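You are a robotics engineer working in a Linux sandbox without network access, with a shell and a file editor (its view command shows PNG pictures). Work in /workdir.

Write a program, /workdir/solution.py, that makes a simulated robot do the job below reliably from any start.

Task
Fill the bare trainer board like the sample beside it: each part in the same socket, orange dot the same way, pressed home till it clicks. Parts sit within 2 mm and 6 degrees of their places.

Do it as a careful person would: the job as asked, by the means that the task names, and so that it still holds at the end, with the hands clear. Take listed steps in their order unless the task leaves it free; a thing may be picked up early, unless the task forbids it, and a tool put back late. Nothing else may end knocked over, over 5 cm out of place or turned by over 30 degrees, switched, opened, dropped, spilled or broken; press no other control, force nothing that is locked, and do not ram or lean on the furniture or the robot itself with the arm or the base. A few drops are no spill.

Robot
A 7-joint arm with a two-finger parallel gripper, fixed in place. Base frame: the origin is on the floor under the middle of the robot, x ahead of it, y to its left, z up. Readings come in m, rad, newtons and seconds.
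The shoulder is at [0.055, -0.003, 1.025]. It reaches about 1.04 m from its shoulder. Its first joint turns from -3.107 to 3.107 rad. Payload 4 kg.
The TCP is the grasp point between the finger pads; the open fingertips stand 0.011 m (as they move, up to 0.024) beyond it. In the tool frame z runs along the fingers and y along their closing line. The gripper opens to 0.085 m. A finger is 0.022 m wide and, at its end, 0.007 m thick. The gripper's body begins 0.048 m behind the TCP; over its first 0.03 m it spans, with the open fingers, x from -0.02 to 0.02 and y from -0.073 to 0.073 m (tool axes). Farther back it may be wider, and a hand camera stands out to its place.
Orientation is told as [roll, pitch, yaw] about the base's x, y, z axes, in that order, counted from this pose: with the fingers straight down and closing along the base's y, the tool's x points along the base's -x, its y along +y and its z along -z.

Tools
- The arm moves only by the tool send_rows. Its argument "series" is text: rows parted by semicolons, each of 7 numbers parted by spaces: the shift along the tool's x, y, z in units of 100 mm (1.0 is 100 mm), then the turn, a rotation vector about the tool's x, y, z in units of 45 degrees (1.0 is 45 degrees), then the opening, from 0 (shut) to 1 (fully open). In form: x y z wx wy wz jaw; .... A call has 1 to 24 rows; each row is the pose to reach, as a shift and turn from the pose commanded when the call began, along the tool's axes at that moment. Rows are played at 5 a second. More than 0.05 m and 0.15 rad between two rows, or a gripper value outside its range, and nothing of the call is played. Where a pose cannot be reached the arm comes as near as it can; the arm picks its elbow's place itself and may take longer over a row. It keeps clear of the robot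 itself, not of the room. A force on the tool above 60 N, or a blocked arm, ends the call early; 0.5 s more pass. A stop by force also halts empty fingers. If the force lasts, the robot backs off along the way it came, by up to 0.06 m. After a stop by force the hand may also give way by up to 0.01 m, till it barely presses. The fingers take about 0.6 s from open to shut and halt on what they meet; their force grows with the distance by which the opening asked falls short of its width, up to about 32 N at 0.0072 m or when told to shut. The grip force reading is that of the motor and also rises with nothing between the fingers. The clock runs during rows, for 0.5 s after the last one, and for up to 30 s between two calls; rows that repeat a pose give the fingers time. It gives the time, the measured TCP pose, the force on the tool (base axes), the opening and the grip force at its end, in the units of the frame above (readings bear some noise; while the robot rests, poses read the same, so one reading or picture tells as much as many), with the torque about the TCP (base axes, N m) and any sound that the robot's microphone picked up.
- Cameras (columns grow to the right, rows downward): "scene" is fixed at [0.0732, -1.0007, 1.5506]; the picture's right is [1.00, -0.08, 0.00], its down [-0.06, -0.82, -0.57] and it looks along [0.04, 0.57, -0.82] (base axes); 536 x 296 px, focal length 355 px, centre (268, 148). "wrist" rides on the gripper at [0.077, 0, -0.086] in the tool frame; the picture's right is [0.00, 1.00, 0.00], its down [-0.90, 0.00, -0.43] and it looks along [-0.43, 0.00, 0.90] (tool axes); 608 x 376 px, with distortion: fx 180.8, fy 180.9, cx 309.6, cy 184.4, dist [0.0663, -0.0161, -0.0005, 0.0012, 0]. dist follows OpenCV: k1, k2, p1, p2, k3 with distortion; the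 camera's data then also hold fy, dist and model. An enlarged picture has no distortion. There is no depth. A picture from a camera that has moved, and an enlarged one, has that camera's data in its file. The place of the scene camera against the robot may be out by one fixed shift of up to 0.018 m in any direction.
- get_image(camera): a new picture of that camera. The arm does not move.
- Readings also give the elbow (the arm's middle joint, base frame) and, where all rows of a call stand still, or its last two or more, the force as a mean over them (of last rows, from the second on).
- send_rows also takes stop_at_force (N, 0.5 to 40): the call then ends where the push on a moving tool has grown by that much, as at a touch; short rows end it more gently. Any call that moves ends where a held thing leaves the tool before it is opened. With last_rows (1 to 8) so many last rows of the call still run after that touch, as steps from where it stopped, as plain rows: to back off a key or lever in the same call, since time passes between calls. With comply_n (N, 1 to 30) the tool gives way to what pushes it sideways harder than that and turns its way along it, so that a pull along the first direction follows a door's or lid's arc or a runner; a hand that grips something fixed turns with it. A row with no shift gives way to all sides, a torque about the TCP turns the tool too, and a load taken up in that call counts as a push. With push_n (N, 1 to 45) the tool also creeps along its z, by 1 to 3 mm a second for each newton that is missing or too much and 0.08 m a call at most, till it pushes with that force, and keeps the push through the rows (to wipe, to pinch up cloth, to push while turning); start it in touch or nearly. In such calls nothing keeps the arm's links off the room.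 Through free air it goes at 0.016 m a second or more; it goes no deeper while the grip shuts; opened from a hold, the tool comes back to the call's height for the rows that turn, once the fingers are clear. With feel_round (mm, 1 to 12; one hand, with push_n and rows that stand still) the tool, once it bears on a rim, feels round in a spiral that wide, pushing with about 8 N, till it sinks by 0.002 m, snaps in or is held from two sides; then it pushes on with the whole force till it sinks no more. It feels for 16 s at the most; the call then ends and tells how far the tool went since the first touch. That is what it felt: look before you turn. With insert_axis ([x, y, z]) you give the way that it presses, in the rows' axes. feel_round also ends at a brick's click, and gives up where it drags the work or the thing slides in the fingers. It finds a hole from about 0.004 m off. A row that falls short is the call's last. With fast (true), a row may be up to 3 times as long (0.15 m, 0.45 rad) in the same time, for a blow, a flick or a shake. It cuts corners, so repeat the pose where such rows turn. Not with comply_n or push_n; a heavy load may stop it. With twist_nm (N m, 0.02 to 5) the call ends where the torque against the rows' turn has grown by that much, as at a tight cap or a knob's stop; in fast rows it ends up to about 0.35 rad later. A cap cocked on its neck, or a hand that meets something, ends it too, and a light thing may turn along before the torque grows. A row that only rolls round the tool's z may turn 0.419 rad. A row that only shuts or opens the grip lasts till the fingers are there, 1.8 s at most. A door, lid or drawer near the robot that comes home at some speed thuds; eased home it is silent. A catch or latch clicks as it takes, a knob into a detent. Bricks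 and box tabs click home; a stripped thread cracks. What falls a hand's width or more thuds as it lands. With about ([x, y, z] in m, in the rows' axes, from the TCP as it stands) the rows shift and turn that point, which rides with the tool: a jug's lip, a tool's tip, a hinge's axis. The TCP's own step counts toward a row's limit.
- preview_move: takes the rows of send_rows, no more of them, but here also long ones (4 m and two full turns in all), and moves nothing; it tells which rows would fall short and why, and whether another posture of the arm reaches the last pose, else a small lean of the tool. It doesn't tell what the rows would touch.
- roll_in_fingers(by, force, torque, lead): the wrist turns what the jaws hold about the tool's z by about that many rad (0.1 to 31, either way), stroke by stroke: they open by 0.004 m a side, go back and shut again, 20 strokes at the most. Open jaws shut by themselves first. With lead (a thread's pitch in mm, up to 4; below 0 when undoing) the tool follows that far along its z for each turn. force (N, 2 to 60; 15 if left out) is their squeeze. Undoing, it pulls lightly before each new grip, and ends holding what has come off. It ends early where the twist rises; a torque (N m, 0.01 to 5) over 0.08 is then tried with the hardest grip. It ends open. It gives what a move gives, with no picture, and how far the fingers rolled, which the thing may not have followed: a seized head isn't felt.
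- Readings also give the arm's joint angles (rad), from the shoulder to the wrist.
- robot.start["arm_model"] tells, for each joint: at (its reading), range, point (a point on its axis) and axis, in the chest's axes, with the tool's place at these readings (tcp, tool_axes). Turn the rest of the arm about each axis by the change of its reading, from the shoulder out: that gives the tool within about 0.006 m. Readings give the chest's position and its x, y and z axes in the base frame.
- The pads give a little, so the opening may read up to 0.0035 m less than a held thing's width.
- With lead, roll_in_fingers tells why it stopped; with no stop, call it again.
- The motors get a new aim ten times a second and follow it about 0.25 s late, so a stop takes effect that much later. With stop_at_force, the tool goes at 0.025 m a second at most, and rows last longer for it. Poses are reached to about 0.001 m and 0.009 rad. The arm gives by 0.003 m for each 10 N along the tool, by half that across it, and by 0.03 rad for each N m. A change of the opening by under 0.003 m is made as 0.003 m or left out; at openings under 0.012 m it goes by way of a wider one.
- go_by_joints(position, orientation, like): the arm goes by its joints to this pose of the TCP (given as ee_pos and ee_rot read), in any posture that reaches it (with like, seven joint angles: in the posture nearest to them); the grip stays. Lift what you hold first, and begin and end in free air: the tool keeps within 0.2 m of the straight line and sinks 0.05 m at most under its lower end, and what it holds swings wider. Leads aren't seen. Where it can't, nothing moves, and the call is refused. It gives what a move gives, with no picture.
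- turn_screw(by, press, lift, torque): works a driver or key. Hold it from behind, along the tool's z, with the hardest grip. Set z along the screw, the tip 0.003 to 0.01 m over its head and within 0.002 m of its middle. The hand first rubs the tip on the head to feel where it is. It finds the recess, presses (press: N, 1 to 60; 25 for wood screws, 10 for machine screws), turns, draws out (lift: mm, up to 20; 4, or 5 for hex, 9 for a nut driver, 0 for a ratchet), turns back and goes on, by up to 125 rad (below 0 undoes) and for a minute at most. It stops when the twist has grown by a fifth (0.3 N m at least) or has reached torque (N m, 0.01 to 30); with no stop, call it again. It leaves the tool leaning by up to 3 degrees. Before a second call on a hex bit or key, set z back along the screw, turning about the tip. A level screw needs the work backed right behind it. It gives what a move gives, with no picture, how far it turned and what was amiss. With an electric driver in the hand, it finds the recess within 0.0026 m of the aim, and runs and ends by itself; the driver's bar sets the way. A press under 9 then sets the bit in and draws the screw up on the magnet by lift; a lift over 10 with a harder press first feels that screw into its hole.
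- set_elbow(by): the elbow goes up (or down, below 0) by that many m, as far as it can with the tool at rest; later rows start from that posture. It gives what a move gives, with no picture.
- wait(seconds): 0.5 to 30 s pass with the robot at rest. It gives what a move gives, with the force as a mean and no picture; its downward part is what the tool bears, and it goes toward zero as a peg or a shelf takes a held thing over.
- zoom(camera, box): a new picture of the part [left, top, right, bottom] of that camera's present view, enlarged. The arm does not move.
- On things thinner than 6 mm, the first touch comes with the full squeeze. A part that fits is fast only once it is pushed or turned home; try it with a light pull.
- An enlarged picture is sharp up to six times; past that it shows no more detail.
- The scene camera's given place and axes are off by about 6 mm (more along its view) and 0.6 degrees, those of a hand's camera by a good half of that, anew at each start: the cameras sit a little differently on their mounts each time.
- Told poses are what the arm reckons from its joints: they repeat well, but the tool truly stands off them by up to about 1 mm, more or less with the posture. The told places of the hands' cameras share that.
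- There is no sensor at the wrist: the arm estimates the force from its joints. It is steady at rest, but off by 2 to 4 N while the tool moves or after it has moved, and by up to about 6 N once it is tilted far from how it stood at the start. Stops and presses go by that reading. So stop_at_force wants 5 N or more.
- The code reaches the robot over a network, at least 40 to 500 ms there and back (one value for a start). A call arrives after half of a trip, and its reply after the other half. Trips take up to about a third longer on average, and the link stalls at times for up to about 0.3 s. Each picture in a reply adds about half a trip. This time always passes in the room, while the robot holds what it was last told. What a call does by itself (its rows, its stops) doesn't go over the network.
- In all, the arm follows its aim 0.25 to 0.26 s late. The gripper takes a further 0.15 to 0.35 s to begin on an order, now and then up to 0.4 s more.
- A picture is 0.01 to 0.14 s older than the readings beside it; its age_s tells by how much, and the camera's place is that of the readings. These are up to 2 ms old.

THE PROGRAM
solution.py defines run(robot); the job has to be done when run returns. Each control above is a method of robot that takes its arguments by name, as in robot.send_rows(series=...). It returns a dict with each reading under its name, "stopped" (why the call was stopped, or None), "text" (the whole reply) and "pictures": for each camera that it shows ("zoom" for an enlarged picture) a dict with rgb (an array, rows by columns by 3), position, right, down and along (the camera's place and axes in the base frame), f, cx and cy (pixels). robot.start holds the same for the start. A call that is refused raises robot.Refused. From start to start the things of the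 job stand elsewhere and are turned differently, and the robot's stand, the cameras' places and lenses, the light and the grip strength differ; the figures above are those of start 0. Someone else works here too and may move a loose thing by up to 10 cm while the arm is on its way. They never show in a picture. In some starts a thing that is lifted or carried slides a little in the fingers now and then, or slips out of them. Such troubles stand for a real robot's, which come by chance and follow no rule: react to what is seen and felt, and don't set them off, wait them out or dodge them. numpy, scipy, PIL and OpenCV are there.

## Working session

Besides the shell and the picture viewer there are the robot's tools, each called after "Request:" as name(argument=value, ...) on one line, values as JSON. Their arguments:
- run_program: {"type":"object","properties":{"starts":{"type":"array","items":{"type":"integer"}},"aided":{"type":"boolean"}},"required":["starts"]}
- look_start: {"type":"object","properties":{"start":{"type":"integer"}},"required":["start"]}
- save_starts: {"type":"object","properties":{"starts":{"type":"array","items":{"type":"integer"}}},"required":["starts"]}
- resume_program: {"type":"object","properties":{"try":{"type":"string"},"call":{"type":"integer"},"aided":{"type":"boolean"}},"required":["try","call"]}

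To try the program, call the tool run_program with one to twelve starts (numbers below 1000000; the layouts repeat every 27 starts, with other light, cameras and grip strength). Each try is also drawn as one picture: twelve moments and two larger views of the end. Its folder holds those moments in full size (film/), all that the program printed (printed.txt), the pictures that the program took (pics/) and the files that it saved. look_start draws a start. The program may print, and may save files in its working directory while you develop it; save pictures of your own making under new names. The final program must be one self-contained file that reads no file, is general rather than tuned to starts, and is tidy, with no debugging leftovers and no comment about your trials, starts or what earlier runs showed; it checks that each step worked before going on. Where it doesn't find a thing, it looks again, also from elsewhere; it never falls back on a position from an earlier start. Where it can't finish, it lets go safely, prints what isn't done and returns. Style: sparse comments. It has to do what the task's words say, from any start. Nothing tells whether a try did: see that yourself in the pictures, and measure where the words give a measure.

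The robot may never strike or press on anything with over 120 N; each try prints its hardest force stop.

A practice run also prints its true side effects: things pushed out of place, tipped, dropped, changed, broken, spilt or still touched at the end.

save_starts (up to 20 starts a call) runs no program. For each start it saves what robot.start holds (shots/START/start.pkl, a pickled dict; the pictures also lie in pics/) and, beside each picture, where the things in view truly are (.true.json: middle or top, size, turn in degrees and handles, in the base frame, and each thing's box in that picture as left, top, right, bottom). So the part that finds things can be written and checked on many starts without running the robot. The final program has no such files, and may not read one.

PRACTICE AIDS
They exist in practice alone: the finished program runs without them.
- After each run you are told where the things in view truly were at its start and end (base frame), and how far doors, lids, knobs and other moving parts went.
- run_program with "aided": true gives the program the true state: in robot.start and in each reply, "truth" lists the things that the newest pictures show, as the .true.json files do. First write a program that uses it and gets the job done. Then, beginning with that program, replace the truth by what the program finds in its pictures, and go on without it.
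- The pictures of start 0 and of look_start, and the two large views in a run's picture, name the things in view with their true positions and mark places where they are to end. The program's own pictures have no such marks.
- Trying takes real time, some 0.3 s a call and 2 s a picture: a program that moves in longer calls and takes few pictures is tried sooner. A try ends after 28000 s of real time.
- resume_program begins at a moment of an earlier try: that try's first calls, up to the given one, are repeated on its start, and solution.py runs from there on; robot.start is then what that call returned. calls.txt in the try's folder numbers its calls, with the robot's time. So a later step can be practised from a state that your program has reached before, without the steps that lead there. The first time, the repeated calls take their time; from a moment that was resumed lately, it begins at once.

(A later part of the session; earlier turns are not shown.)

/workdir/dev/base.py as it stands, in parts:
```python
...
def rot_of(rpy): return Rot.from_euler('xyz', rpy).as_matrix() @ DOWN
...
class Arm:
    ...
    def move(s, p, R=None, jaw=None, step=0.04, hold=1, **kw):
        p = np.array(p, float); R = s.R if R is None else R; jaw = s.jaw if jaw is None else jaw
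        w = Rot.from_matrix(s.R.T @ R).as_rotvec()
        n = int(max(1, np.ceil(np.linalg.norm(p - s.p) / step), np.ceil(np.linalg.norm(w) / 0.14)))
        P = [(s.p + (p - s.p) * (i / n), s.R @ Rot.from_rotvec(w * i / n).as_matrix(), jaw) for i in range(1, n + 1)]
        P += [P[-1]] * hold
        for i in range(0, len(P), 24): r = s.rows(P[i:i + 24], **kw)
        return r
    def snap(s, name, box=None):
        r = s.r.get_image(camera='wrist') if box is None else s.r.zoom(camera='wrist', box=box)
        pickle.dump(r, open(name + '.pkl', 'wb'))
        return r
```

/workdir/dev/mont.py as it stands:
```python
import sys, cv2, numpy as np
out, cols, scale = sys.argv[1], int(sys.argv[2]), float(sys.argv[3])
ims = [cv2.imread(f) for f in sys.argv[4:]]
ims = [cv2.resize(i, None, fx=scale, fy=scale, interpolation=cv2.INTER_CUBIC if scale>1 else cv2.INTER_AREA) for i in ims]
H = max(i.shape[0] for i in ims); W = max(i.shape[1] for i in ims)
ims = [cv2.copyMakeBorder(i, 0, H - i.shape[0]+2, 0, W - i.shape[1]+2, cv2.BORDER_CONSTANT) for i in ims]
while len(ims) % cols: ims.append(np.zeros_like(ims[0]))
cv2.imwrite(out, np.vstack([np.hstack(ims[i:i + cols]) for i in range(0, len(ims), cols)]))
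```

Request:
run_program(starts=[1,2,3,4,5,6,7,8,9,10,11,12], aided=true)

```text
start 1: the program ran to its end; ended at 5 s after 6 calls; force stops 0; side effects: none; picture: runs/004_start1/film.png
truly, at the start (base frame, m): white ceramic chip middle [0.16, -0.709, 0.766], turned 133.0 degrees; purple boot chip middle [0.155, -0.606, 0.766], turned 153.0 degrees; black carrier chip middle [0.227, -0.587, 0.766], turned -159.0 degrees; battery module middle [0.196, -0.511, 0.767], turned 95.0 degrees; lamp bar middle [0.347, -0.575, 0.767], turned -166.0 degrees; clock oscillator middle [0.35, -0.517, 0.767], turned -122.0 degrees; switch block middle [0.288, -0.501, 0.767], turned 3.0 degrees; tape relay middle [0.229, -0.736, 0.767], turned -161.0 degrees; digit display middle [0.135, -0.448, 0.767], turned 14.0 degrees; digit display middle [0.23, -0.494, 0.767], turned -179.0 degrees; finished sample board middle [-0.134, -0.565, 0.776], turned 176.0 degrees; bare trainer board middle [0.04, -0.535, 0.771], turned 180.0 degrees; flux brush middle [0.04, -0.669, 0.766], turned -180.0 degrees; dead logic chip middle [-0.07, -0.695, 0.768], turned 175.0 degrees; dead logic chip middle [-0.09, -0.697, 0.768], turned -179.0 degrees; scrap tray middle [-0.09, -0.695, 0.77], turned 180.0 degrees
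truly, at the end (base frame, m): white ceramic chip middle [0.16, -0.709, 0.766], turned 133.0 degrees; purple boot chip middle [0.155, -0.606, 0.766], turned 153.0 degrees; black carrier chip middle [0.227, -0.587, 0.766], turned -159.0 degrees; battery module middle [0.196, -0.511, 0.767], turned 95.0 degrees; lamp bar middle [0.347, -0.575, 0.767], turned -166.0 degrees; clock oscillator middle [0.35, -0.517, 0.767], turned -122.0 degrees; switch block middle [0.288, -0.501, 0.767], turned 3.0 degrees; tape relay middle [0.229, -0.736, 0.767], turned -161.0 degrees; digit display middle [0.135, -0.448, 0.767], turned 14.0 degrees; digit display middle [0.23, -0.494, 0.767], turned -179.0 degrees; finished sample board middle [-0.134, -0.565, 0.776], turned 176.0 degrees; dead logic chip middle [-0.09, -0.697, 0.768], turned -179.0 degrees; scrap tray middle [-0.09, -0.695, 0.77], turned 180.0 degrees; dead logic chip middle [-0.11, -0.699, 0.768], turned -173.0 degrees; dead logic chip middle [-0.07, -0.695, 0.768], turned 175.0 degrees; bare trainer board middle [0.04, -0.535, 0.771], turned 180.0 degrees

start 2: the program ran to its end; ended at 6 s after 6 calls; force stops 0; side effects: none; picture: runs/004_start2/film.png
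truly, at the start (base frame, m): white ceramic chip middle [0.118, -0.44, 0.766], turned -76.0 degrees; purple boot chip middle [0.422, -0.495, 0.766], turned -85.0 degrees; black carrier chip middle [0.354, -0.532, 0.766], turned -108.0 degrees; battery module middle [0.33, -0.693, 0.767], turned -8.0 degrees; lamp bar middle [0.231, -0.599, 0.767], turned 165.0 degrees; clock oscillator middle [0.223, -0.746, 0.767], turned -123.0 degrees; switch block middle [0.21, -0.425, 0.767], turned -99.0 degrees; tape relay middle [0.336, -0.625, 0.767], turned 98.0 degrees; digit display middle [0.069, -0.625, 0.767], turned -77.0 degrees; digit display middle [0.375, -0.573, 0.767], turned -77.0 degrees; bare trainer board middle [0.09, -0.535, 0.771], turned 180.0 degrees; flux brush middle [0.09, -0.669, 0.766], turned -180.0 degrees; finished sample board middle [-0.083, -0.542, 0.776], turned -177.0 degrees; debug probe middle [0.396, -0.678, 0.764], turned 180.0 degrees; dead logic chip middle [-0.02, -0.695, 0.768], turned 175.0 degrees; dead logic chip middle [-0.04, -0.697, 0.768], turned -179.0 degrees
truly, at the end (base frame, m): white ceramic chip middle [0.118, -0.44, 0.766], turned -76.0 degrees; purple boot chip middle [0.422, -0.495, 0.766], turned -85.0 degrees; black carrier chip middle [0.354, -0.532, 0.766], turned -108.0 degrees; battery module middle [0.33, -0.693, 0.767], turned -8.0 degrees; lamp bar middle [0.231, -0.599, 0.767], turned 165.0 degrees; clock oscillator middle [0.223, -0.746, 0.767], turned -123.0 degrees; switch block middle [0.21, -0.425, 0.767], turned -99.0 degrees; tape relay middle [0.336, -0.625, 0.767], turned 98.0 degrees; digit display middle [0.069, -0.625, 0.767], turned -77.0 degrees; digit display middle [0.375, -0.573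, 0.767], turned -77.0 degrees; finished sample board middle [-0.083, -0.542, 0.776], turned -177.0 degrees; bare trainer board middle [0.09, -0.535, 0.771], turned 180.0 degrees; dead logic chip middle [-0.04, -0.697, 0.768], turned -179.0 degrees; scrap tray middle [-0.04, -0.695, 0.77], turned 180.0 degrees; dead logic chip middle [-0.02, -0.695, 0.768], turned 175.0 degrees; dead logic chip middle [-0.06, -0.699, 0.768], turned -173.0 degrees

start 3: the program crashed; ended at 5 s after 4 calls; force stops 0; side effects: none; picture: runs/004_start3/film.png
truly, at the start (base frame, m): white ceramic chip middle [0.219, -0.47, 0.766], turned -81.0 degrees; purple boot chip middle [0.211, -0.397, 0.766], turned 91.0 degrees; black carrier chip middle [0.153, -0.431, 0.766], turned 54.0 degrees; battery module middle [0.059, -0.579, 0.767], turned -113.0 degrees; lamp bar middle [0.111, -0.577, 0.767], turned -120.0 degrees; clock oscillator middle [0.163, -0.694, 0.767], turned 104.0 degrees; switch block middle [0.16, -0.385, 0.767], turned -43.0 degrees; tape relay middle [0.169, -0.566, 0.767], turned -24.0 degrees; digit display middle [0.179, -0.649, 0.767], turned -140.0 degrees; digit display middle [0.15, -0.475, 0.767], turned -61.0 degrees; finished sample board middle [-0.137, -0.499, 0.776], turned 177.0 degrees; bare trainer board middle [0.04, -0.485, 0.771], turned 180.0 degrees; dead logic chip middle [-0.11, -0.649, 0.768], turned -173.0 degrees; dead logic chip middle [-0.09, -0.647, 0.768], turned -179.0 degrees; scrap tray middle [-0.09, -0.645, 0.77], turned 180.0 degrees; dead logic chip middle [-0.07, -0.645, 0.768], turned 175.0 degrees
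truly, at the end (base frame, m): white ceramic chip middle [0.219, -0.47, 0.766], turned -81.0 degrees; purple boot chip middle [0.211, -0.397, 0.766], turned 91.0 degrees; black carrier chip middle [0.153, -0.431, 0.766], turned 54.0 degrees; battery module middle [0.059, -0.579, 0.767], turned -113.0 degrees; lamp bar middle [0.111, -0.577, 0.767], turned -120.0 degrees; clock oscillator middle [0.163, -0.694, 0.767], turned 104.0 degrees; switch block middle [0.16, -0.385, 0.767], turned -43.0 degrees; tape relay middle [0.169, -0.566, 0.767], turned -24.0 degrees; digit display middle [0.179, -0.649, 0.767], turned -140.0 degrees; digit display middle [0.15, -0.475, 0.767], turned -61.0 degrees; bare trainer board middle [0.04, -0.485, 0.771], turned 180.0 degrees; flux brush middle [0.04, -0.619, 0.766], turned -180.0 degrees; finished sample board middle [-0.137, -0.499, 0.776], turned 177.0 degrees; dead logic chip middle [-0.07, -0.645, 0.768], turned 175.0 degrees; dead logic chip middle [-0.09, -0.647, 0.768], turned -179.0 degrees; scrap tray middle [-0.09, -0.645, 0.77], turned 180.0 degrees
Traceback (most recent call last):
  File "solution.py", line 38, in run
    c = T[k]['centre']
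        ~^^^
KeyError: 'finished sample board'

start 4: the program ran to its end; ended at 10 s after 6 calls; force stops 0; side effects: none; picture: runs/004_start4/film.png
truly, at the start (base frame, m): white ceramic chip middle [0.125, -0.517, 0.766], turned 157.0 degrees; purple boot chip middle [0.118, -0.601, 0.766], turned 103.0 degrees; black carrier chip middle [0.175, -0.597, 0.766], turned -95.0 degrees; battery module middle [0.198, -0.525, 0.767], turned 148.0 degrees; lamp bar middle [0.125, -0.667, 0.767], turned -13.0 degrees; clock oscillator middle [0.117, -0.452, 0.767], turned -30.0 degrees; switch block middle [0.262, -0.58, 0.767], turned -162.0 degrees; tape relay middle [0.218, -0.601, 0.767], turned -1.0 degrees; digit display middle [0.225, -0.647, 0.767], turned 41.0 degrees; digit display middle [0.308, -0.503, 0.767], turned -49.0 degrees; bare trainer board middle [-0.01, -0.535, 0.771], turned 180.0 degrees; finished sample board middle [-0.199, -0.518, 0.776], turned 177.0 degrees; flux brush middle [-0.01, -0.669, 0.766], turned 180.0 degrees; dead logic chip middle [-0.12, -0.695, 0.768], turned 175.0 degrees; dead logic chip middle [-0.14, -0.697, 0.768], turned -179.0 degrees; scrap tray middle [-0.14, -0.695, 0.77], turned 180.0 degrees
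truly, at the end (base frame, m): white ceramic chip middle [0.125, -0.517, 0.766], turned 157.0 degrees; purple boot chip middle [0.118, -0.601, 0.766], turned 103.0 degrees; black carrier chip middle [0.175, -0.597, 0.766], turned -95.0 degrees; battery module middle [0.198, -0.525, 0.767], turned 148.0 degrees; lamp bar middle [0.125, -0.667, 0.767], turned -13.0 degrees; clock oscillator middle [0.117, -0.452, 0.767], turned -30.0 degrees; switch block middle [0.262, -0.58, 0.767], turned -162.0 degrees; tape relay middle [0.218, -0.601, 0.767], turned -1.0 degrees; digit display middle [0.225, -0.647, 0.767], turned 41.0 degrees; digit display middle [0.308, -0.503, 0.767], turned -49.0 degrees; finished sample board middle [-0.199, -0.518, 0.776], turned 177.0 degrees; bare trainer board middle [-0.01, -0.535, 0.771], turned 180.0 degrees; scrap tray middle [-0.14, -0.695, 0.77], turned 180.0 degrees; dead logic chip middle [-0.16, -0.699, 0.768], turned -173.0 degrees; dead logic chip middle [-0.14, -0.697, 0.768], turned -179.0 degrees; dead logic chip middle [-0.12, -0.695, 0.768], turned 175.0 degrees

start 5: the program ran to its end; ended at 9 s after 6 calls; force stops 0; side effects: none; picture: runs/004_start5/film.png
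truly, at the start (base frame, m): white ceramic chip middle [0.309, -0.671, 0.766], turned 4.0 degrees; purple boot chip middle [0.146, -0.491, 0.766], turned -99.0 degrees; black carrier chip middle [0.296, -0.573, 0.766], turned 84.0 degrees; battery module middle [0.268, -0.527, 0.767], turned -106.0 degrees; lamp bar middle [0.35, -0.626, 0.767], turned 123.0 degrees; clock oscillator middle [0.394, -0.481, 0.767], turned 119.0 degrees; switch block middle [0.48, -0.562, 0.767], turned -122.0 degrees; tape relay middle [0.289, -0.776, 0.767], turned 3.0 degrees; digit display middle [0.412, -0.527, 0.767], turned 77.0 degrees; digit display middle [0.456, -0.511, 0.767], turned 117.0 degrees; finished sample board middle [-0.051, -0.6, 0.776], turned 175.0 degrees; bare trainer board middle [0.14, -0.585, 0.771], turned 180.0 degrees; dead logic chip middle [-0.01, -0.749, 0.768], turned -173.0 degrees; dead logic chip middle [0.01, -0.747, 0.768], turned -179.0 degrees; scrap tray middle [0.01, -0.745, 0.77], turned 180.0 degrees; dead logic chip middle [0.03, -0.745, 0.768], turned 175.0 degrees
truly, at the end (base frame, m): white ceramic chip middle [0.309, -0.671, 0.766], turned 4.0 degrees; purple boot chip middle [0.146, -0.491, 0.766], turned -99.0 degrees; black carrier chip middle [0.296, -0.573, 0.766], turned 84.0 degrees; battery module middle [0.268, -0.527, 0.767], turned -106.0 degrees; lamp bar middle [0.35, -0.626, 0.767], turned 123.0 degrees; clock oscillator middle [0.394, -0.481, 0.767], turned 119.0 degrees; switch block middle [0.48, -0.562, 0.767], turned -122.0 degrees; tape relay middle [0.289, -0.776, 0.767], turned 3.0 degrees; digit display middle [0.412, -0.527, 0.767], turned 77.0 degrees; digit display middle [0.456, -0.511, 0.767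], turned 117.0 degrees; finished sample board middle [-0.051, -0.6, 0.776], turned 175.0 degrees; dead logic chip middle [-0.01, -0.749, 0.768], turned -173.0 degrees; dead logic chip middle [0.01, -0.747, 0.768], turned -179.0 degrees; scrap tray middle [0.01, -0.745, 0.77], turned 180.0 degrees; dead logic chip middle [0.03, -0.745, 0.768], turned 175.0 degrees; bare trainer board middle [0.14, -0.585, 0.771], turned 180.0 degrees

start 6: the program ran to its end; ended at 6 s after 6 calls; force stops 0; side effects: none; picture: runs/004_start6/film.png
truly, at the start (base frame, m): white ceramic chip middle [0.234, -0.608, 0.766], turned 112.0 degrees; purple boot chip middle [0.238, -0.712, 0.766], turned -156.0 degrees; black carrier chip middle [0.14, -0.439, 0.766], turned 97.0 degrees; battery module middle [0.096, -0.622, 0.767], turned -11.0 degrees; lamp bar middle [0.191, -0.539, 0.767], turned -55.0 degrees; clock oscillator middle [0.336, -0.53, 0.767], turned 42.0 degrees; switch block middle [0.277, -0.439, 0.767], turned 78.0 degrees; tape relay middle [0.291, -0.615, 0.767], turned -101.0 degrees; digit display middle [0.152, -0.605, 0.767], turned -38.0 degrees; digit display middle [0.205, -0.481, 0.767], turned 75.0 degrees; bare trainer board middle [0.04, -0.535, 0.771], turned 180.0 degrees; flux brush middle [0.04, -0.669, 0.766], turned 180.0 degrees; debug probe middle [0.346, -0.678, 0.764], turned 180.0 degrees; finished sample board middle [-0.132, -0.519, 0.776], turned 180.0 degrees
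truly, at the end (base frame, m): white ceramic chip middle [0.234, -0.608, 0.766], turned 112.0 degrees; purple boot chip middle [0.238, -0.712, 0.766], turned -156.0 degrees; black carrier chip middle [0.14, -0.439, 0.766], turned 97.0 degrees; battery module middle [0.096, -0.622, 0.767], turned -11.0 degrees; lamp bar middle [0.191, -0.539, 0.767], turned -55.0 degrees; clock oscillator middle [0.336, -0.53, 0.767], turned 42.0 degrees; tape relay middle [0.291, -0.615, 0.767], turned -101.0 degrees; digit display middle [0.152, -0.605, 0.767], turned -38.0 degrees; digit display middle [0.205, -0.481, 0.767], turned 75.0 degrees; finished sample board middle [-0.132, -0.519, 0.776], turned 180.0 degrees; bare trainer board middle [0.04, -0.535, 0.771], turned 180.0 degrees; scrap tray middle [-0.09, -0.695, 0.77], turned 180.0 degrees; dead logic chip middle [-0.09, -0.697, 0.768], turned -179.0 degrees; dead logic chip middle [-0.07, -0.695, 0.768], turned 175.0 degrees; dead logic chip middle [-0.11, -0.699, 0.768], turned -173.0 degrees; flux brush middle [0.04, -0.669, 0.766], turned 180.0 degrees

start 7: the program ran to its end; ended at 9 s after 6 calls; force stops 0; side effects: none; picture: runs/004_start7/film.png
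truly, at the start (base frame, m): white ceramic chip middle [0.272, -0.679, 0.766], turned -48.0 degrees; purple boot chip middle [0.184, -0.621, 0.766], turned 10.0 degrees; black carrier chip middle [0.345, -0.601, 0.766], turned -49.0 degrees; battery module middle [0.242, -0.564, 0.767], turned -150.0 degrees; lamp bar middle [0.157, -0.685, 0.767], turned -145.0 degrees; clock oscillator middle [0.269, -0.612, 0.767], turned 55.0 degrees; switch block middle [0.208, -0.518, 0.767], turned -66.0 degrees; tape relay middle [0.386, -0.532, 0.767], turned 47.0 degrees; digit display middle [0.203, -0.713, 0.767], turned -96.0 degrees; digit display middle [0.283, -0.556, 0.767], turned -70.0 degrees
truly, at the end (base frame, m): white ceramic chip middle [0.272, -0.679, 0.766], turned -48.0 degrees; purple boot chip middle [0.184, -0.621, 0.766], turned 10.0 degrees; black carrier chip middle [0.345, -0.601, 0.766], turned -49.0 degrees; battery module middle [0.242, -0.564, 0.767], turned -150.0 degrees; lamp bar middle [0.157, -0.685, 0.767], turned -145.0 degrees; clock oscillator middle [0.269, -0.612, 0.767], turned 55.0 degrees; switch block middle [0.208, -0.518, 0.767], turned -66.0 degrees; tape relay middle [0.386, -0.532, 0.767], turned 47.0 degrees; digit display middle [0.203, -0.713, 0.767], turned -96.0 degrees; digit display middle [0.283, -0.556, 0.767], turned -70.0 degrees; finished sample board middle [-0.137, -0.59, 0.776], turned -171.0 degrees; bare trainer board middle [0.04, -0.585, 0.771], turned 180.0 degrees; dead logic chip middle [-0.09, -0.747, 0.768], turned -179.0 degrees; scrap tray middle [-0.09, -0.745, 0.77], turned 180.0 degrees; dead logic chip middle [-0.11, -0.749, 0.768], turned -173.0 degrees; dead logic chip middle [-0.07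, -0.745, 0.768], turned 175.0 degrees

start 8: the program ran to its end; ended at 7 s after 6 calls; force stops 0; side effects: none; picture: runs/004_start8/film.png
truly, at the start (base frame, m): white ceramic chip middle [0.187, -0.453, 0.766], turned -144.0 degrees; purple boot chip middle [0.298, -0.627, 0.766], turned -61.0 degrees; black carrier chip middle [0.3, -0.51, 0.766], turned 138.0 degrees; battery module middle [0.094, -0.643, 0.767], turned -141.0 degrees; lamp bar middle [0.095, -0.704, 0.767], turned 140.0 degrees; clock oscillator middle [0.15, -0.59, 0.767], turned 83.0 degrees; switch block middle [0.154, -0.686, 0.767], turned 168.0 degrees; tape relay middle [0.006, -0.443, 0.767], turned -34.0 degrees; digit display middle [0.101, -0.504, 0.767], turned -152.0 degrees; digit display middle [0.136, -0.626, 0.767], turned 37.0 degrees; debug probe middle [0.296, -0.678, 0.764], turned 180.0 degrees; bare trainer board middle [-0.01, -0.535, 0.771], turned 180.0 degrees
truly, at the end (base frame, m): white ceramic chip middle [0.187, -0.453, 0.766], turned -144.0 degrees; purple boot chip middle [0.298, -0.627, 0.766], turned -61.0 degrees; black carrier chip middle [0.3, -0.51, 0.766], turned 138.0 degrees; battery module middle [0.094, -0.643, 0.767], turned -141.0 degrees; lamp bar middle [0.095, -0.704, 0.767], turned 140.0 degrees; clock oscillator middle [0.15, -0.59, 0.767], turned 83.0 degrees; switch block middle [0.154, -0.686, 0.767], turned 168.0 degrees; tape relay middle [0.006, -0.443, 0.767], turned -34.0 degrees; digit display middle [0.101, -0.504, 0.767], turned -152.0 degrees; digit display middle [0.136, -0.626, 0.767], turned 37.0 degrees; finished sample board middle [-0.191, -0.533, 0.776], turned 172.0 degrees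; bare trainer board middle [-0.01, -0.535, 0.771], turned 180.0 degrees; dead logic chip middle [-0.14, -0.697, 0.768], turned -179.0 degrees; scrap tray middle [-0.14, -0.695, 0.77], turned 180.0 degrees; dead logic chip middle [-0.16, -0.699, 0.768], turned -173.0 degrees; dead logic chip middle [-0.12, -0.695, 0.768], turned 175.0 degrees

start 9: the program ran to its end; ended at 6 s after 6 calls; force stops 0; side effects: none; picture: runs/004_start9/film.png
truly, at the start (base frame, m): white ceramic chip middle [0.288, -0.692, 0.766], turned 102.0 degrees; purple boot chip middle [0.274, -0.509, 0.766], turned 138.0 degrees; black carrier chip middle [0.21, -0.669, 0.766], turned 81.0 degrees; battery module middle [0.267, -0.572, 0.767], turned -47.0 degrees; lamp bar middle [0.399, -0.555, 0.767], turned 60.0 degrees; clock oscillator middle [0.354, -0.468, 0.767], turned 31.0 degrees; switch block middle [0.284, -0.623, 0.767], turned 55.0 degrees; tape relay middle [0.216, -0.596, 0.767], turned -10.0 degrees; digit display middle [0.358, -0.571, 0.767], turned -140.0 degrees; digit display middle [0.378, -0.515, 0.767], turned -54.0 degrees; bare trainer board middle [0.09, -0.535, 0.771], turned 180.0 degrees; finished sample board middle [-0.1, -0.52, 0.776], turned -180.0 degrees; flux brush middle [0.09, -0.669, 0.766], turned -180.0 degrees; dead logic chip middle [-0.02, -0.695, 0.768], turned 175.0 degrees; dead logic chip middle [-0.04, -0.697, 0.768], turned -179.0 degrees; scrap tray middle [-0.04, -0.695, 0.77], turned 180.0 degrees
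truly, at the end (base frame, m): white ceramic chip middle [0.288, -0.692, 0.766], turned 102.0 degrees; purple boot chip middle [0.274, -0.509, 0.766], turned 138.0 degrees; black carrier chip middle [0.21, -0.669, 0.766], turned 81.0 degrees; battery module middle [0.267, -0.572, 0.767], turned -47.0 degrees; lamp bar middle [0.399, -0.555, 0.767], turned 60.0 degrees; clock oscillator middle [0.354, -0.468, 0.767], turned 31.0 degrees; switch block middle [0.284, -0.623, 0.767], turned 55.0 degrees; tape relay middle [0.216, -0.596, 0.767], turned -10.0 degrees; digit display middle [0.358, -0.571, 0.767], turned -140.0 degrees; digit display middle [0.378, -0.515, 0.767], turned -54.0 degrees; finished sample board middle [-0.1, -0.52, 0.776], turned -180.0 degrees; bare trainer board middle [0.09, -0.535, 0.771], turned 180.0 degrees; dead logic chip middle [-0.06, -0.699, 0.768], turned -173.0 degrees; scrap tray middle [-0.04, -0.695, 0.77], turned 180.0 degrees; dead logic chip middle [-0.04, -0.697, 0.768], turned -179.0 degrees; dead logic chip middle [-0.02, -0.695, 0.768], turned 175.0 degrees

start 10: the program ran to its end; ended at 8 s after 6 calls; force stops 0; side effects: none; picture: runs/004_start10/film.png
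truly, at the start (base frame, m): white ceramic chip middle [0.359, -0.554, 0.766], turned 59.0 degrees; purple boot chip middle [0.184, -0.487, 0.766], turned -151.0 degrees; black carrier chip middle [0.067, -0.634, 0.766], turned 94.0 degrees; battery module middle [0.33, -0.629, 0.767], turned -179.0 degrees; lamp bar middle [0.263, -0.57, 0.767], turned 37.0 degrees; clock oscillator middle [0.217, -0.7, 0.767], turned 128.0 degrees; switch block middle [0.365, -0.449, 0.767], turned -79.0 degrees; tape relay middle [0.155, -0.579, 0.767], turned -80.0 degrees; digit display middle [0.216, -0.656, 0.767], turned 35.0 degrees; digit display middle [0.299, -0.449, 0.767], turned -154.0 degrees
truly, at the end (base frame, m): white ceramic chip middle [0.359, -0.554, 0.766], turned 59.0 degrees; purple boot chip middle [0.184, -0.487, 0.766], turned -151.0 degrees; black carrier chip middle [0.067, -0.634, 0.766], turned 94.0 degrees; battery module middle [0.33, -0.629, 0.767], turned -179.0 degrees; lamp bar middle [0.263, -0.57, 0.767], turned 37.0 degrees; clock oscillator middle [0.217, -0.7, 0.767], turned 128.0 degrees; switch block middle [0.365, -0.449, 0.767], turned -79.0 degrees; tape relay middle [0.155, -0.579, 0.767], turned -80.0 degrees; digit display middle [0.216, -0.656, 0.767], turned 35.0 degrees; digit display middle [0.299, -0.449, 0.767], turned -154.0 degrees; finished sample board middle [-0.132, -0.567, 0.776], turned 179.0 degrees; dead logic chip middle [-0.09, -0.697, 0.768], turned -179.0 degrees; scrap tray middle [-0.09, -0.695, 0.77], turned 180.0 degrees; dead logic chip middle [-0.07, -0.695, 0.768], turned 175.0 degrees; dead logic chip middle [-0.11, -0.699, 0.768], turned -173.0 degrees; bare trainer board middle [0.04, -0.535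, 0.771], turned 180.0 degrees

start 11: the program ran to its end; ended at 6 s after 6 calls; force stops 0; side effects: none; picture: runs/004_start11/film.png
truly, at the start (base frame, m): white ceramic chip middle [0.156, -0.594, 0.766], turned -82.0 degrees; purple boot chip middle [0.288, -0.563, 0.766], turned 58.0 degrees; black carrier chip middle [0.156, -0.647, 0.766], turned 124.0 degrees; battery module middle [0.1, -0.549, 0.767], turned 3.0 degrees; lamp bar middle [0.209, -0.652, 0.767], turned -121.0 degrees; clock oscillator middle [0.232, -0.78, 0.767], turned -179.0 degrees; switch block middle [0.187, -0.492, 0.767], turned 114.0 degrees; tape relay middle [0.107, -0.673, 0.767], turned -121.0 degrees; digit display middle [0.255, -0.662, 0.767], turned 164.0 degrees; digit display middle [0.127, -0.502, 0.767], turned 84.0 degrees; bare trainer board middle [-0.01, -0.585, 0.771], turned 180.0 degrees; flux brush middle [-0.01, -0.719, 0.766], turned -180.0 degrees
truly, at the end (base frame, m): white ceramic chip middle [0.156, -0.594, 0.766], turned -82.0 degrees; purple boot chip middle [0.288, -0.563, 0.766], turned 58.0 degrees; black carrier chip middle [0.156, -0.647, 0.766], turned 124.0 degrees; battery module middle [0.1, -0.549, 0.767], turned 3.0 degrees; lamp bar middle [0.209, -0.652, 0.767], turned -121.0 degrees; clock oscillator middle [0.232, -0.78, 0.767], turned -179.0 degrees; switch block middle [0.187, -0.492, 0.767], turned 114.0 degrees; tape relay middle [0.107, -0.673, 0.767], turned -121.0 degrees; digit display middle [0.255, -0.662, 0.767], turned 164.0 degrees; digit display middle [0.127, -0.502, 0.767], turned 84.0 degrees; finished sample board middle [-0.203, -0.576, 0.776], turned -180.0 degrees;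 bare trainer board middle [-0.01, -0.585, 0.771], turned 180.0 degrees; dead logic chip middle [-0.16, -0.749, 0.768], turned -173.0 degrees; scrap tray middle [-0.14, -0.745, 0.77], turned 180.0 degrees; dead logic chip middle [-0.14, -0.747, 0.768], turned -179.0 degrees; dead logic chip middle [-0.12, -0.745, 0.768], turned 175.0 degrees

start 12: the program ran to its end; ended at 8 s after 6 calls; force stops 0; side effects: none; picture: runs/004_start12/film.png
truly, at the start (base frame, m): white ceramic chip middle [0.388, -0.569, 0.766], turned 151.0 degrees; purple boot chip middle [0.304, -0.694, 0.766], turned 36.0 degrees; black carrier chip middle [0.3, -0.616, 0.766], turned 148.0 degrees; battery module middle [0.333, -0.462, 0.767], turned 38.0 degrees; lamp bar middle [0.361, -0.661, 0.767], turned 62.0 degrees; clock oscillator middle [0.227, -0.74, 0.767], turned -59.0 degrees; switch block middle [0.424, -0.515, 0.767], turned -94.0 degrees; tape relay middle [0.296, -0.484, 0.767], turned 178.0 degrees; digit display middle [0.216, -0.626, 0.767], turned 110.0 degrees; digit display middle [0.427, -0.48, 0.767], turned 71.0 degrees; bare trainer board middle [0.14, -0.535, 0.771], turned 180.0 degrees
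truly, at the end (base frame, m): white ceramic chip middle [0.388, -0.569, 0.766], turned 151.0 degrees; purple boot chip middle [0.304, -0.694, 0.766], turned 36.0 degrees; black carrier chip middle [0.3, -0.616, 0.766], turned 148.0 degrees; battery module middle [0.333, -0.462, 0.767], turned 38.0 degrees; lamp bar middle [0.361, -0.661, 0.767], turned 62.0 degrees; clock oscillator middle [0.227, -0.74, 0.767], turned -59.0 degrees; switch block middle [0.424, -0.515, 0.767], turned -94.0 degrees; tape relay middle [0.296, -0.484, 0.767], turned 178.0 degrees; digit display middle [0.216, -0.626, 0.767], turned 110.0 degrees; digit display middle [0.427, -0.48, 0.767], turned 71.0 degrees; finished sample board middle [-0.045, -0.527, 0.776], turned 178.0 degrees; bare trainer board middle [0.14, -0.535, 0.771], turned 180.0 degrees; scrap tray middle [0.01, -0.695, 0.77], turned 180.0 degrees; dead logic chip middle [0.01, -0.697, 0.768], turned -179.0 degrees; dead logic chip middle [-0.01, -0.699, 0.768], turned -173.0 degrees; dead logic chip middle [0.03, -0.695, 0.768], turned 175.0 degrees
```

```bash
cd /workdir; python3 dev/mont.py pics/m.png 4 0.8 $(for s in 1 2 4 5 6 7 8 9 10 11 12; do ls runs/004_start$s/pics/006_zoom.png; done); python3 dev/mont.py pics/m2.png 4 0.8 $(for s in 1 2 3 4 5 6 7 8 9 10 11 12; do ls runs/004_start$s/pics/004_zoom.png; done)
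```

```text
ls: cannot access 'runs/004_start1/pics/006_zoom.png': No such file or directory
ls: cannot access 'runs/004_start2/pics/006_zoom.png': No such file or directory
ls: cannot access 'runs/004_start4/pics/006_zoom.png': No such file or directory
ls: cannot access 'runs/004_start5/pics/006_zoom.png': No such file or directory
ls: cannot access 'runs/004_start6/pics/006_zoom.png': No such file or directory
ls: cannot access 'runs/004_start7/pics/006_zoom.png': No such file or directory
ls: cannot access 'runs/004_start8/pics/006_zoom.png': No such file or directory
ls: cannot access 'runs/004_start9/pics/006_zoom.png': No such file or directory
ls: cannot access 'runs/004_start10/pics/006_zoom.png': No such file or directory
ls: cannot access 'runs/004_start11/pics/006_zoom.png': No such file or directory
ls: cannot access 'runs/004_start12/pics/006_zoom.png': No such file or directory
Traceback (most recent call last):
  File "/workdir/dev/mont.py", line 5, in <module>
    H = max(i.shape[0] for i in ims); W = max(i.shape[1] for i in ims)
ValueError: max() iterable argument is empty
ls: cannot access 'runs/004_start4/pics/004_zoom.png': No such file or directory
ls: cannot access 'runs/004_start7/pics/004_zoom.png': No such file or directory
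ls: cannot access 'runs/004_start10/pics/004_zoom.png': No such file or directory
ls: cannot access 'runs/004_start12/pics/004_zoom.png': No such file or directory
```

View /workdir/pics/m.png

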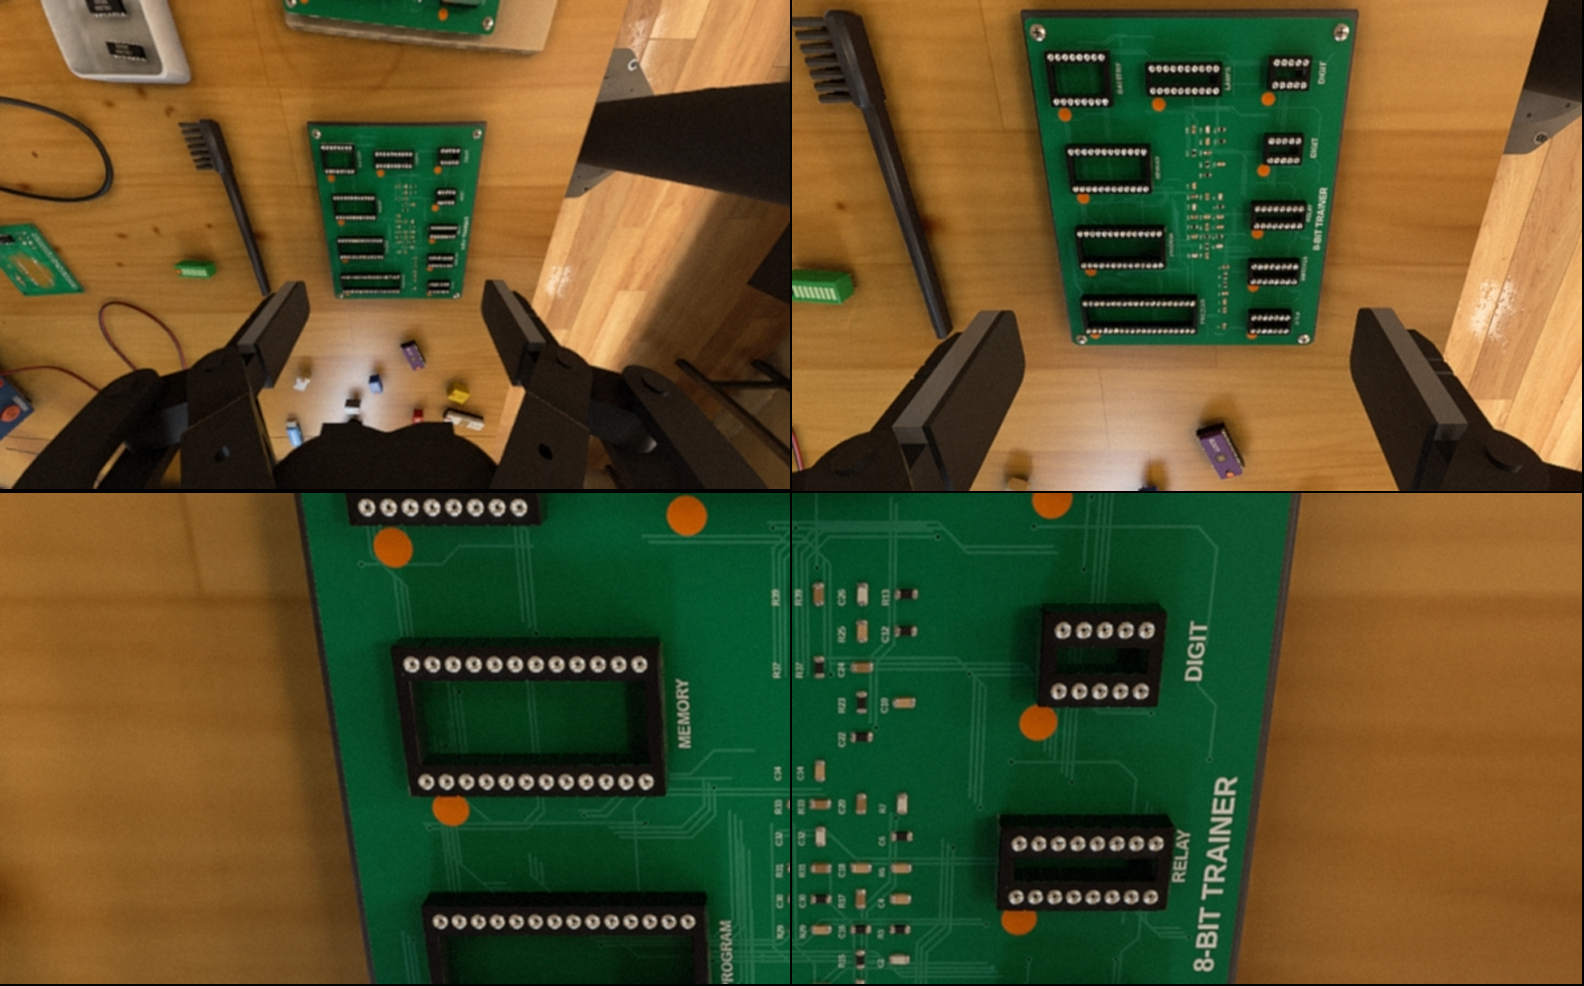

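View /workdir/pics/m2.png

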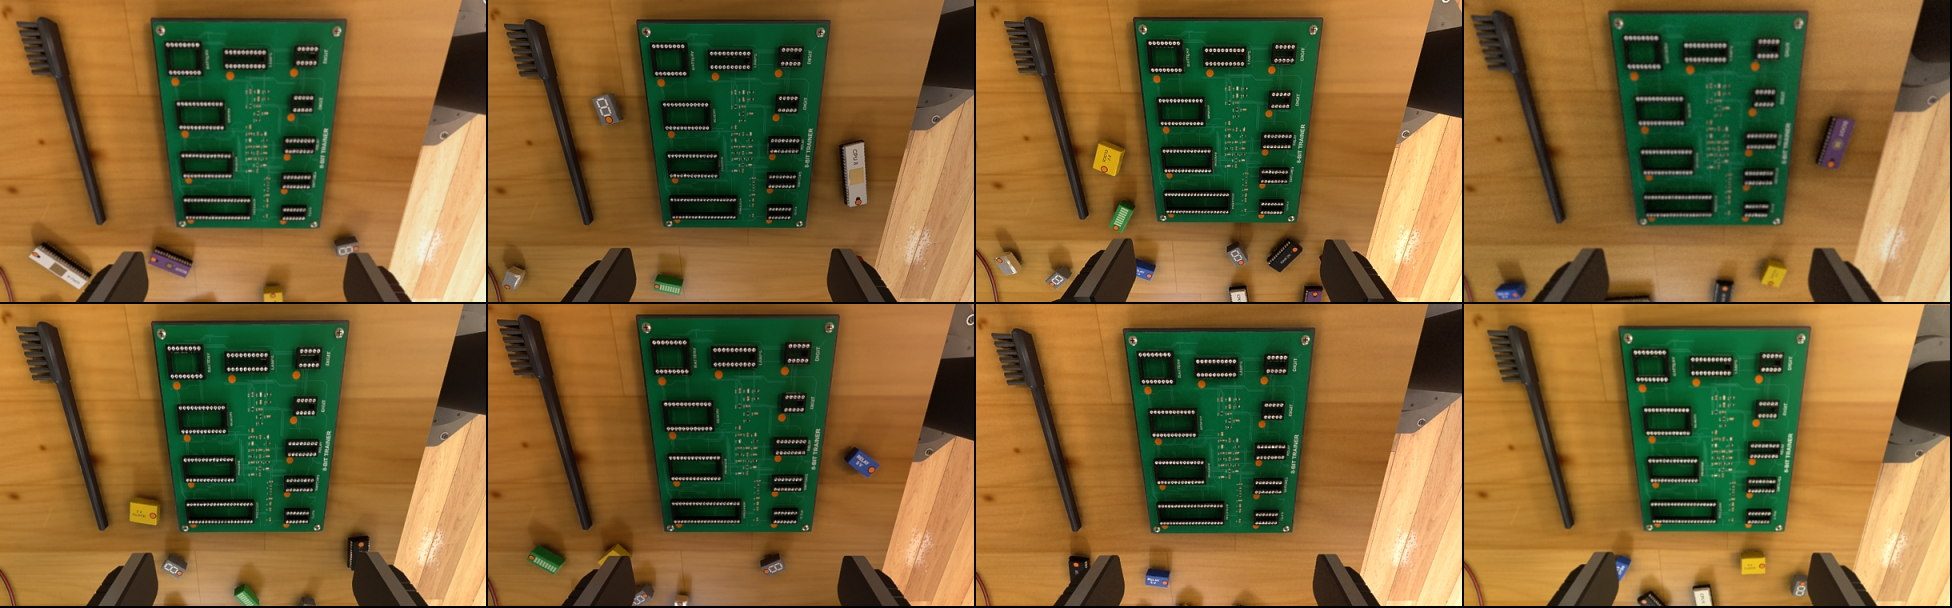

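```bash
cd /workdir; python3 -c "
import pickle,cv2,numpy as np
ims=[]
for s in [1,2,4,5,6,7,8,9,10,11,12]:
    r=pickle.load(open(f'runs/004_start{s}/sample_z.pkl','rb'))
    ims.append(r['pictures']['zoom']['rgb'][:340,150:500,::-1])
ims.append(ims[0]*0)
cv2.imwrite('pics/m.png',np.vstack([np.hstack(ims[i:i+4]) for i in range(0,12,4)]))
"
```

```text
(no output)
```

View /workdir/pics/m.png

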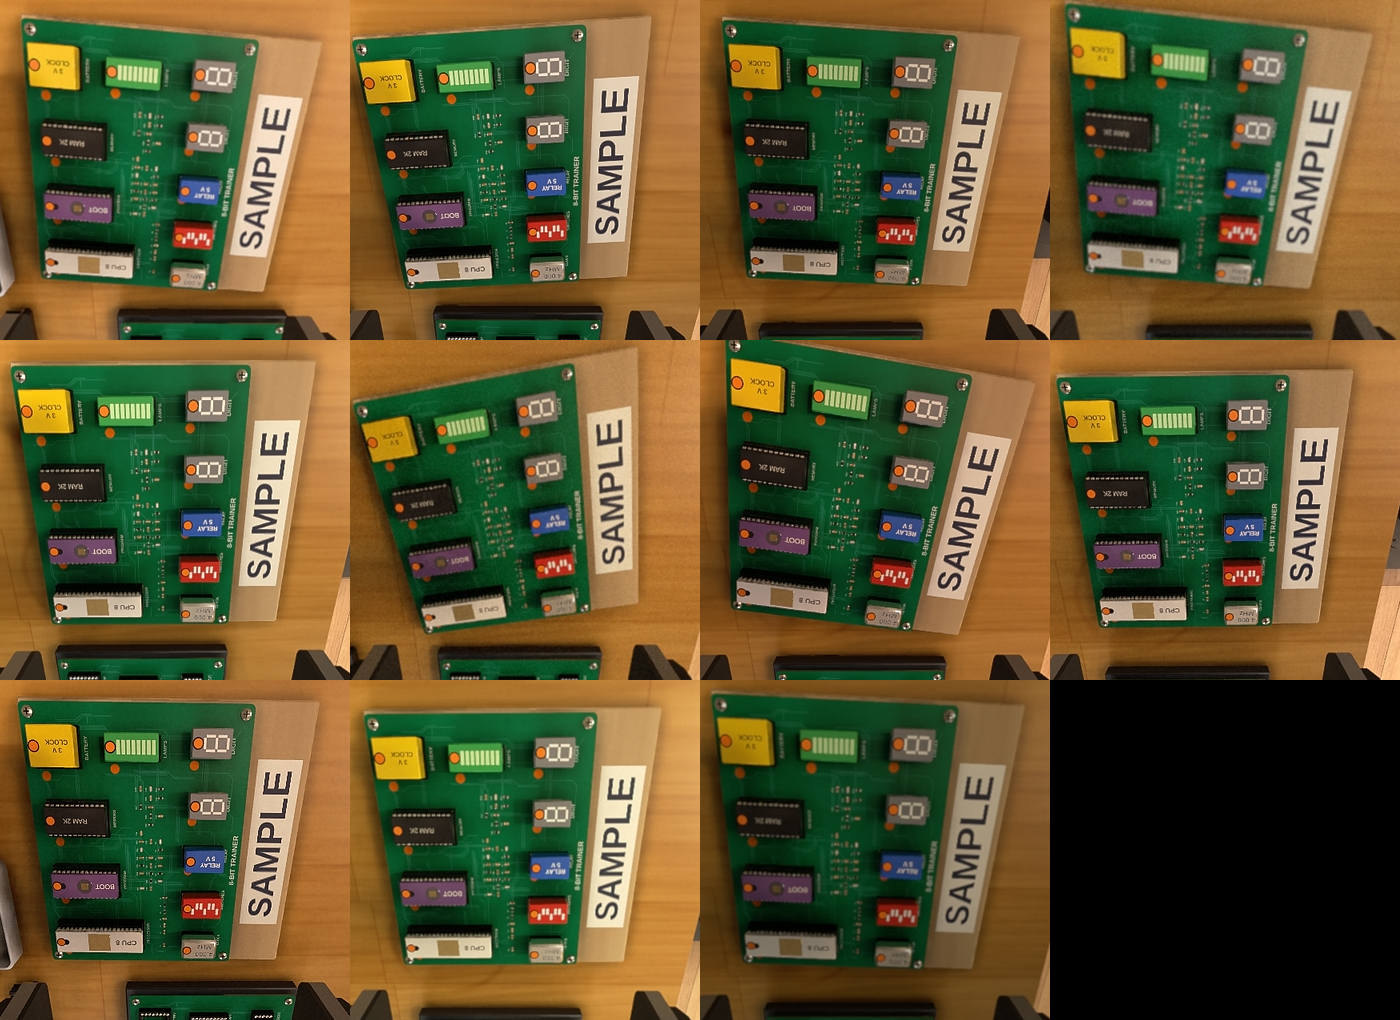

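```bash
cd /workdir; cat >> dev/base.py <<'EOF'
    def zoom_at(s, name, P, z):
        R = s.R; c = s.p + R @ np.array([0.0766, 0, -0.0863])
        M = R @ np.array([[0, 1, 0], [-0.902, 0, -0.431], [-0.431, 0, 0.902]]).T
        q = M.T @ (np.array(P) - c); x = q[:2] / q[2]; r2 = x @ x
        u = x * (1 + 0.0663 * r2 - 0.0161 * r2 * r2) * 180.8 + [309.6, 184.4]
        w, h = 304 / z, 188 / z
        u = np.clip(u, [w, h], [608 - w, 376 - h])
        return s.snap(name, [int(round(v)) for v in (u[0] - w, u[1] - h, u[0] + w, u[1] + h)])
EOF
cat dev/base.py > solution.py; cat >> solution.py <<'EOF'
def run(robot):
    a = Arm(robot)
    T = robot.start['truth']
    b = np.array([0.04, -0.585, 0.782])
    k = 0
    for nm, c in [('b', b), ('s', np.array([-0.153, -0.581, 0.79]))]:
      for yaw in [0, 90, 180, -70]:
        R = rot_of([0, 0, np.radians(yaw)])
        a.move(c + [0, 0, 0.075] - R[:, 0] * 0.035, R, hold=2)
        a.zoom_at(f'{nm}{yaw}_all', c, 1.7)
        for i, d in enumerate([(-1, -1), (-1, 1), (1, -1), (1, 1)]):
            a.zoom_at(f'{nm}{yaw}_{i}', c + [d[0] * 0.036, d[1] * 0.028, 0], 3.3)
    a.move([0.1, -0.6, 0.9], rot_of([0, 0, 0]))
    for i, t in enumerate(T[:9]):
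        c = np.array(t['centre'])
        for j, (dy, off) in enumerate([(0, -0.077), (90, 0.03), (180, 0.03)]):
            yaw = (t['yaw'] + 90 + 180 + dy + 50) % 360 - 50
            R = rot_of([0, 0, np.radians(yaw)])
            n = int(abs(yaw - np.degrees(a.yaw if hasattr(a,'yaw') else 0)) // 150) + 1
            y0 = a.yaw if hasattr(a,'yaw') else 0; p0 = a.p.copy(); p1 = np.array([c[0], c[1], 0.815]) + R[:, 0] * off
            for m in range(1, n + 1):
                a.move(p0 + (p1 - p0) * m / n, rot_of([0, 0, y0 + (np.radians(yaw) - y0) * m / n]), hold=2)
            a.yaw = np.radians(yaw)
            a.zoom_at(f'p{i}_{j}', c, 6 if i else 4.5)
EOF
```

```text
(no output)
```

Request:
run_program(starts=[0], aided=true)

```text
start 0: the program ran to its end; ended at 138 s after 110 calls; force stops 0; side effects: none; picture: runs/005_start0/film.png
truly, at the start (base frame, m): white ceramic chip middle [0.313, -0.502, 0.766], turned 159.0 degrees; purple boot chip middle [0.198, -0.569, 0.766], turned -69.0 degrees; black carrier chip middle [0.335, -0.651, 0.766], turned 54.0 degrees; battery module middle [0.259, -0.514, 0.767], turned 153.0 degrees; lamp bar middle [0.083, -0.764, 0.767], turned 175.0 degrees; clock oscillator middle [0.236, -0.697, 0.767], turned 64.0 degrees; switch block middle [0.31, -0.562, 0.767], turned 84.0 degrees; tape relay middle [0.245, -0.613, 0.767], turned -79.0 degrees; digit display middle [0.286, -0.644, 0.767], turned -7.0 degrees; digit display middle [0.214, -0.747, 0.767], turned 47.0 degrees; bare trainer board middle [0.04, -0.585, 0.771], turned 180.0 degrees; debug probe middle [0.346, -0.728, 0.764], turned 180.0 degrees
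truly, at the end (base frame, m): white ceramic chip middle [0.313, -0.502, 0.766], turned 159.0 degrees; purple boot chip middle [0.198, -0.569, 0.766], turned -69.0 degrees; black carrier chip middle [0.335, -0.651, 0.766], turned 54.0 degrees; battery module middle [0.259, -0.514, 0.767], turned 153.0 degrees; lamp bar middle [0.083, -0.764, 0.767], turned 175.0 degrees; clock oscillator middle [0.236, -0.697, 0.767], turned 64.0 degrees; switch block middle [0.31, -0.562, 0.767], turned 84.0 degrees; tape relay middle [0.245, -0.613, 0.767], turned -79.0 degrees; digit display middle [0.286, -0.644, 0.767], turned -7.0 degrees; digit display middle [0.214, -0.747, 0.767], turned 47.0 degrees; flux brush middle [0.04, -0.719, 0.766], turned 180.0 degrees; dead logic chip middle [-0.07, -0.745, 0.768], turned 175.0 degrees; dead logic chip middle [-0.09, -0.747, 0.768], turned -179.0 degrees; scrap tray middle [-0.09, -0.745, 0.77], turned 180.0 degrees; dead logic chip middle [-0.11, -0.749, 0.768], turned -173.0 degrees; bare trainer board middle [0.04, -0.585, 0.771], turned 180.0 degrees
```

```bash
cd /workdir; python3 -c "
import pickle,cv2,numpy as np
ims=[]
for i in range(9):
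  row=[]
  for j in range(3):
    r=pickle.load(open(f'runs/005_start0/p{i}_{j}.pkl','rb'))
    im=r['pictures']['zoom']['rgb'][:,:,::-1]; im=cv2.resize(im,(608,376))
    row.append(im[38:338,139:469])
  ims.append(np.hstack(row))
ims.append(ims[0]*0)
cv2.imwrite('pics/m.png',np.vstack([np.hstack(ims[i:i+2]) for i in range(0,10,2)]))
"
```

```text
(no output)
```

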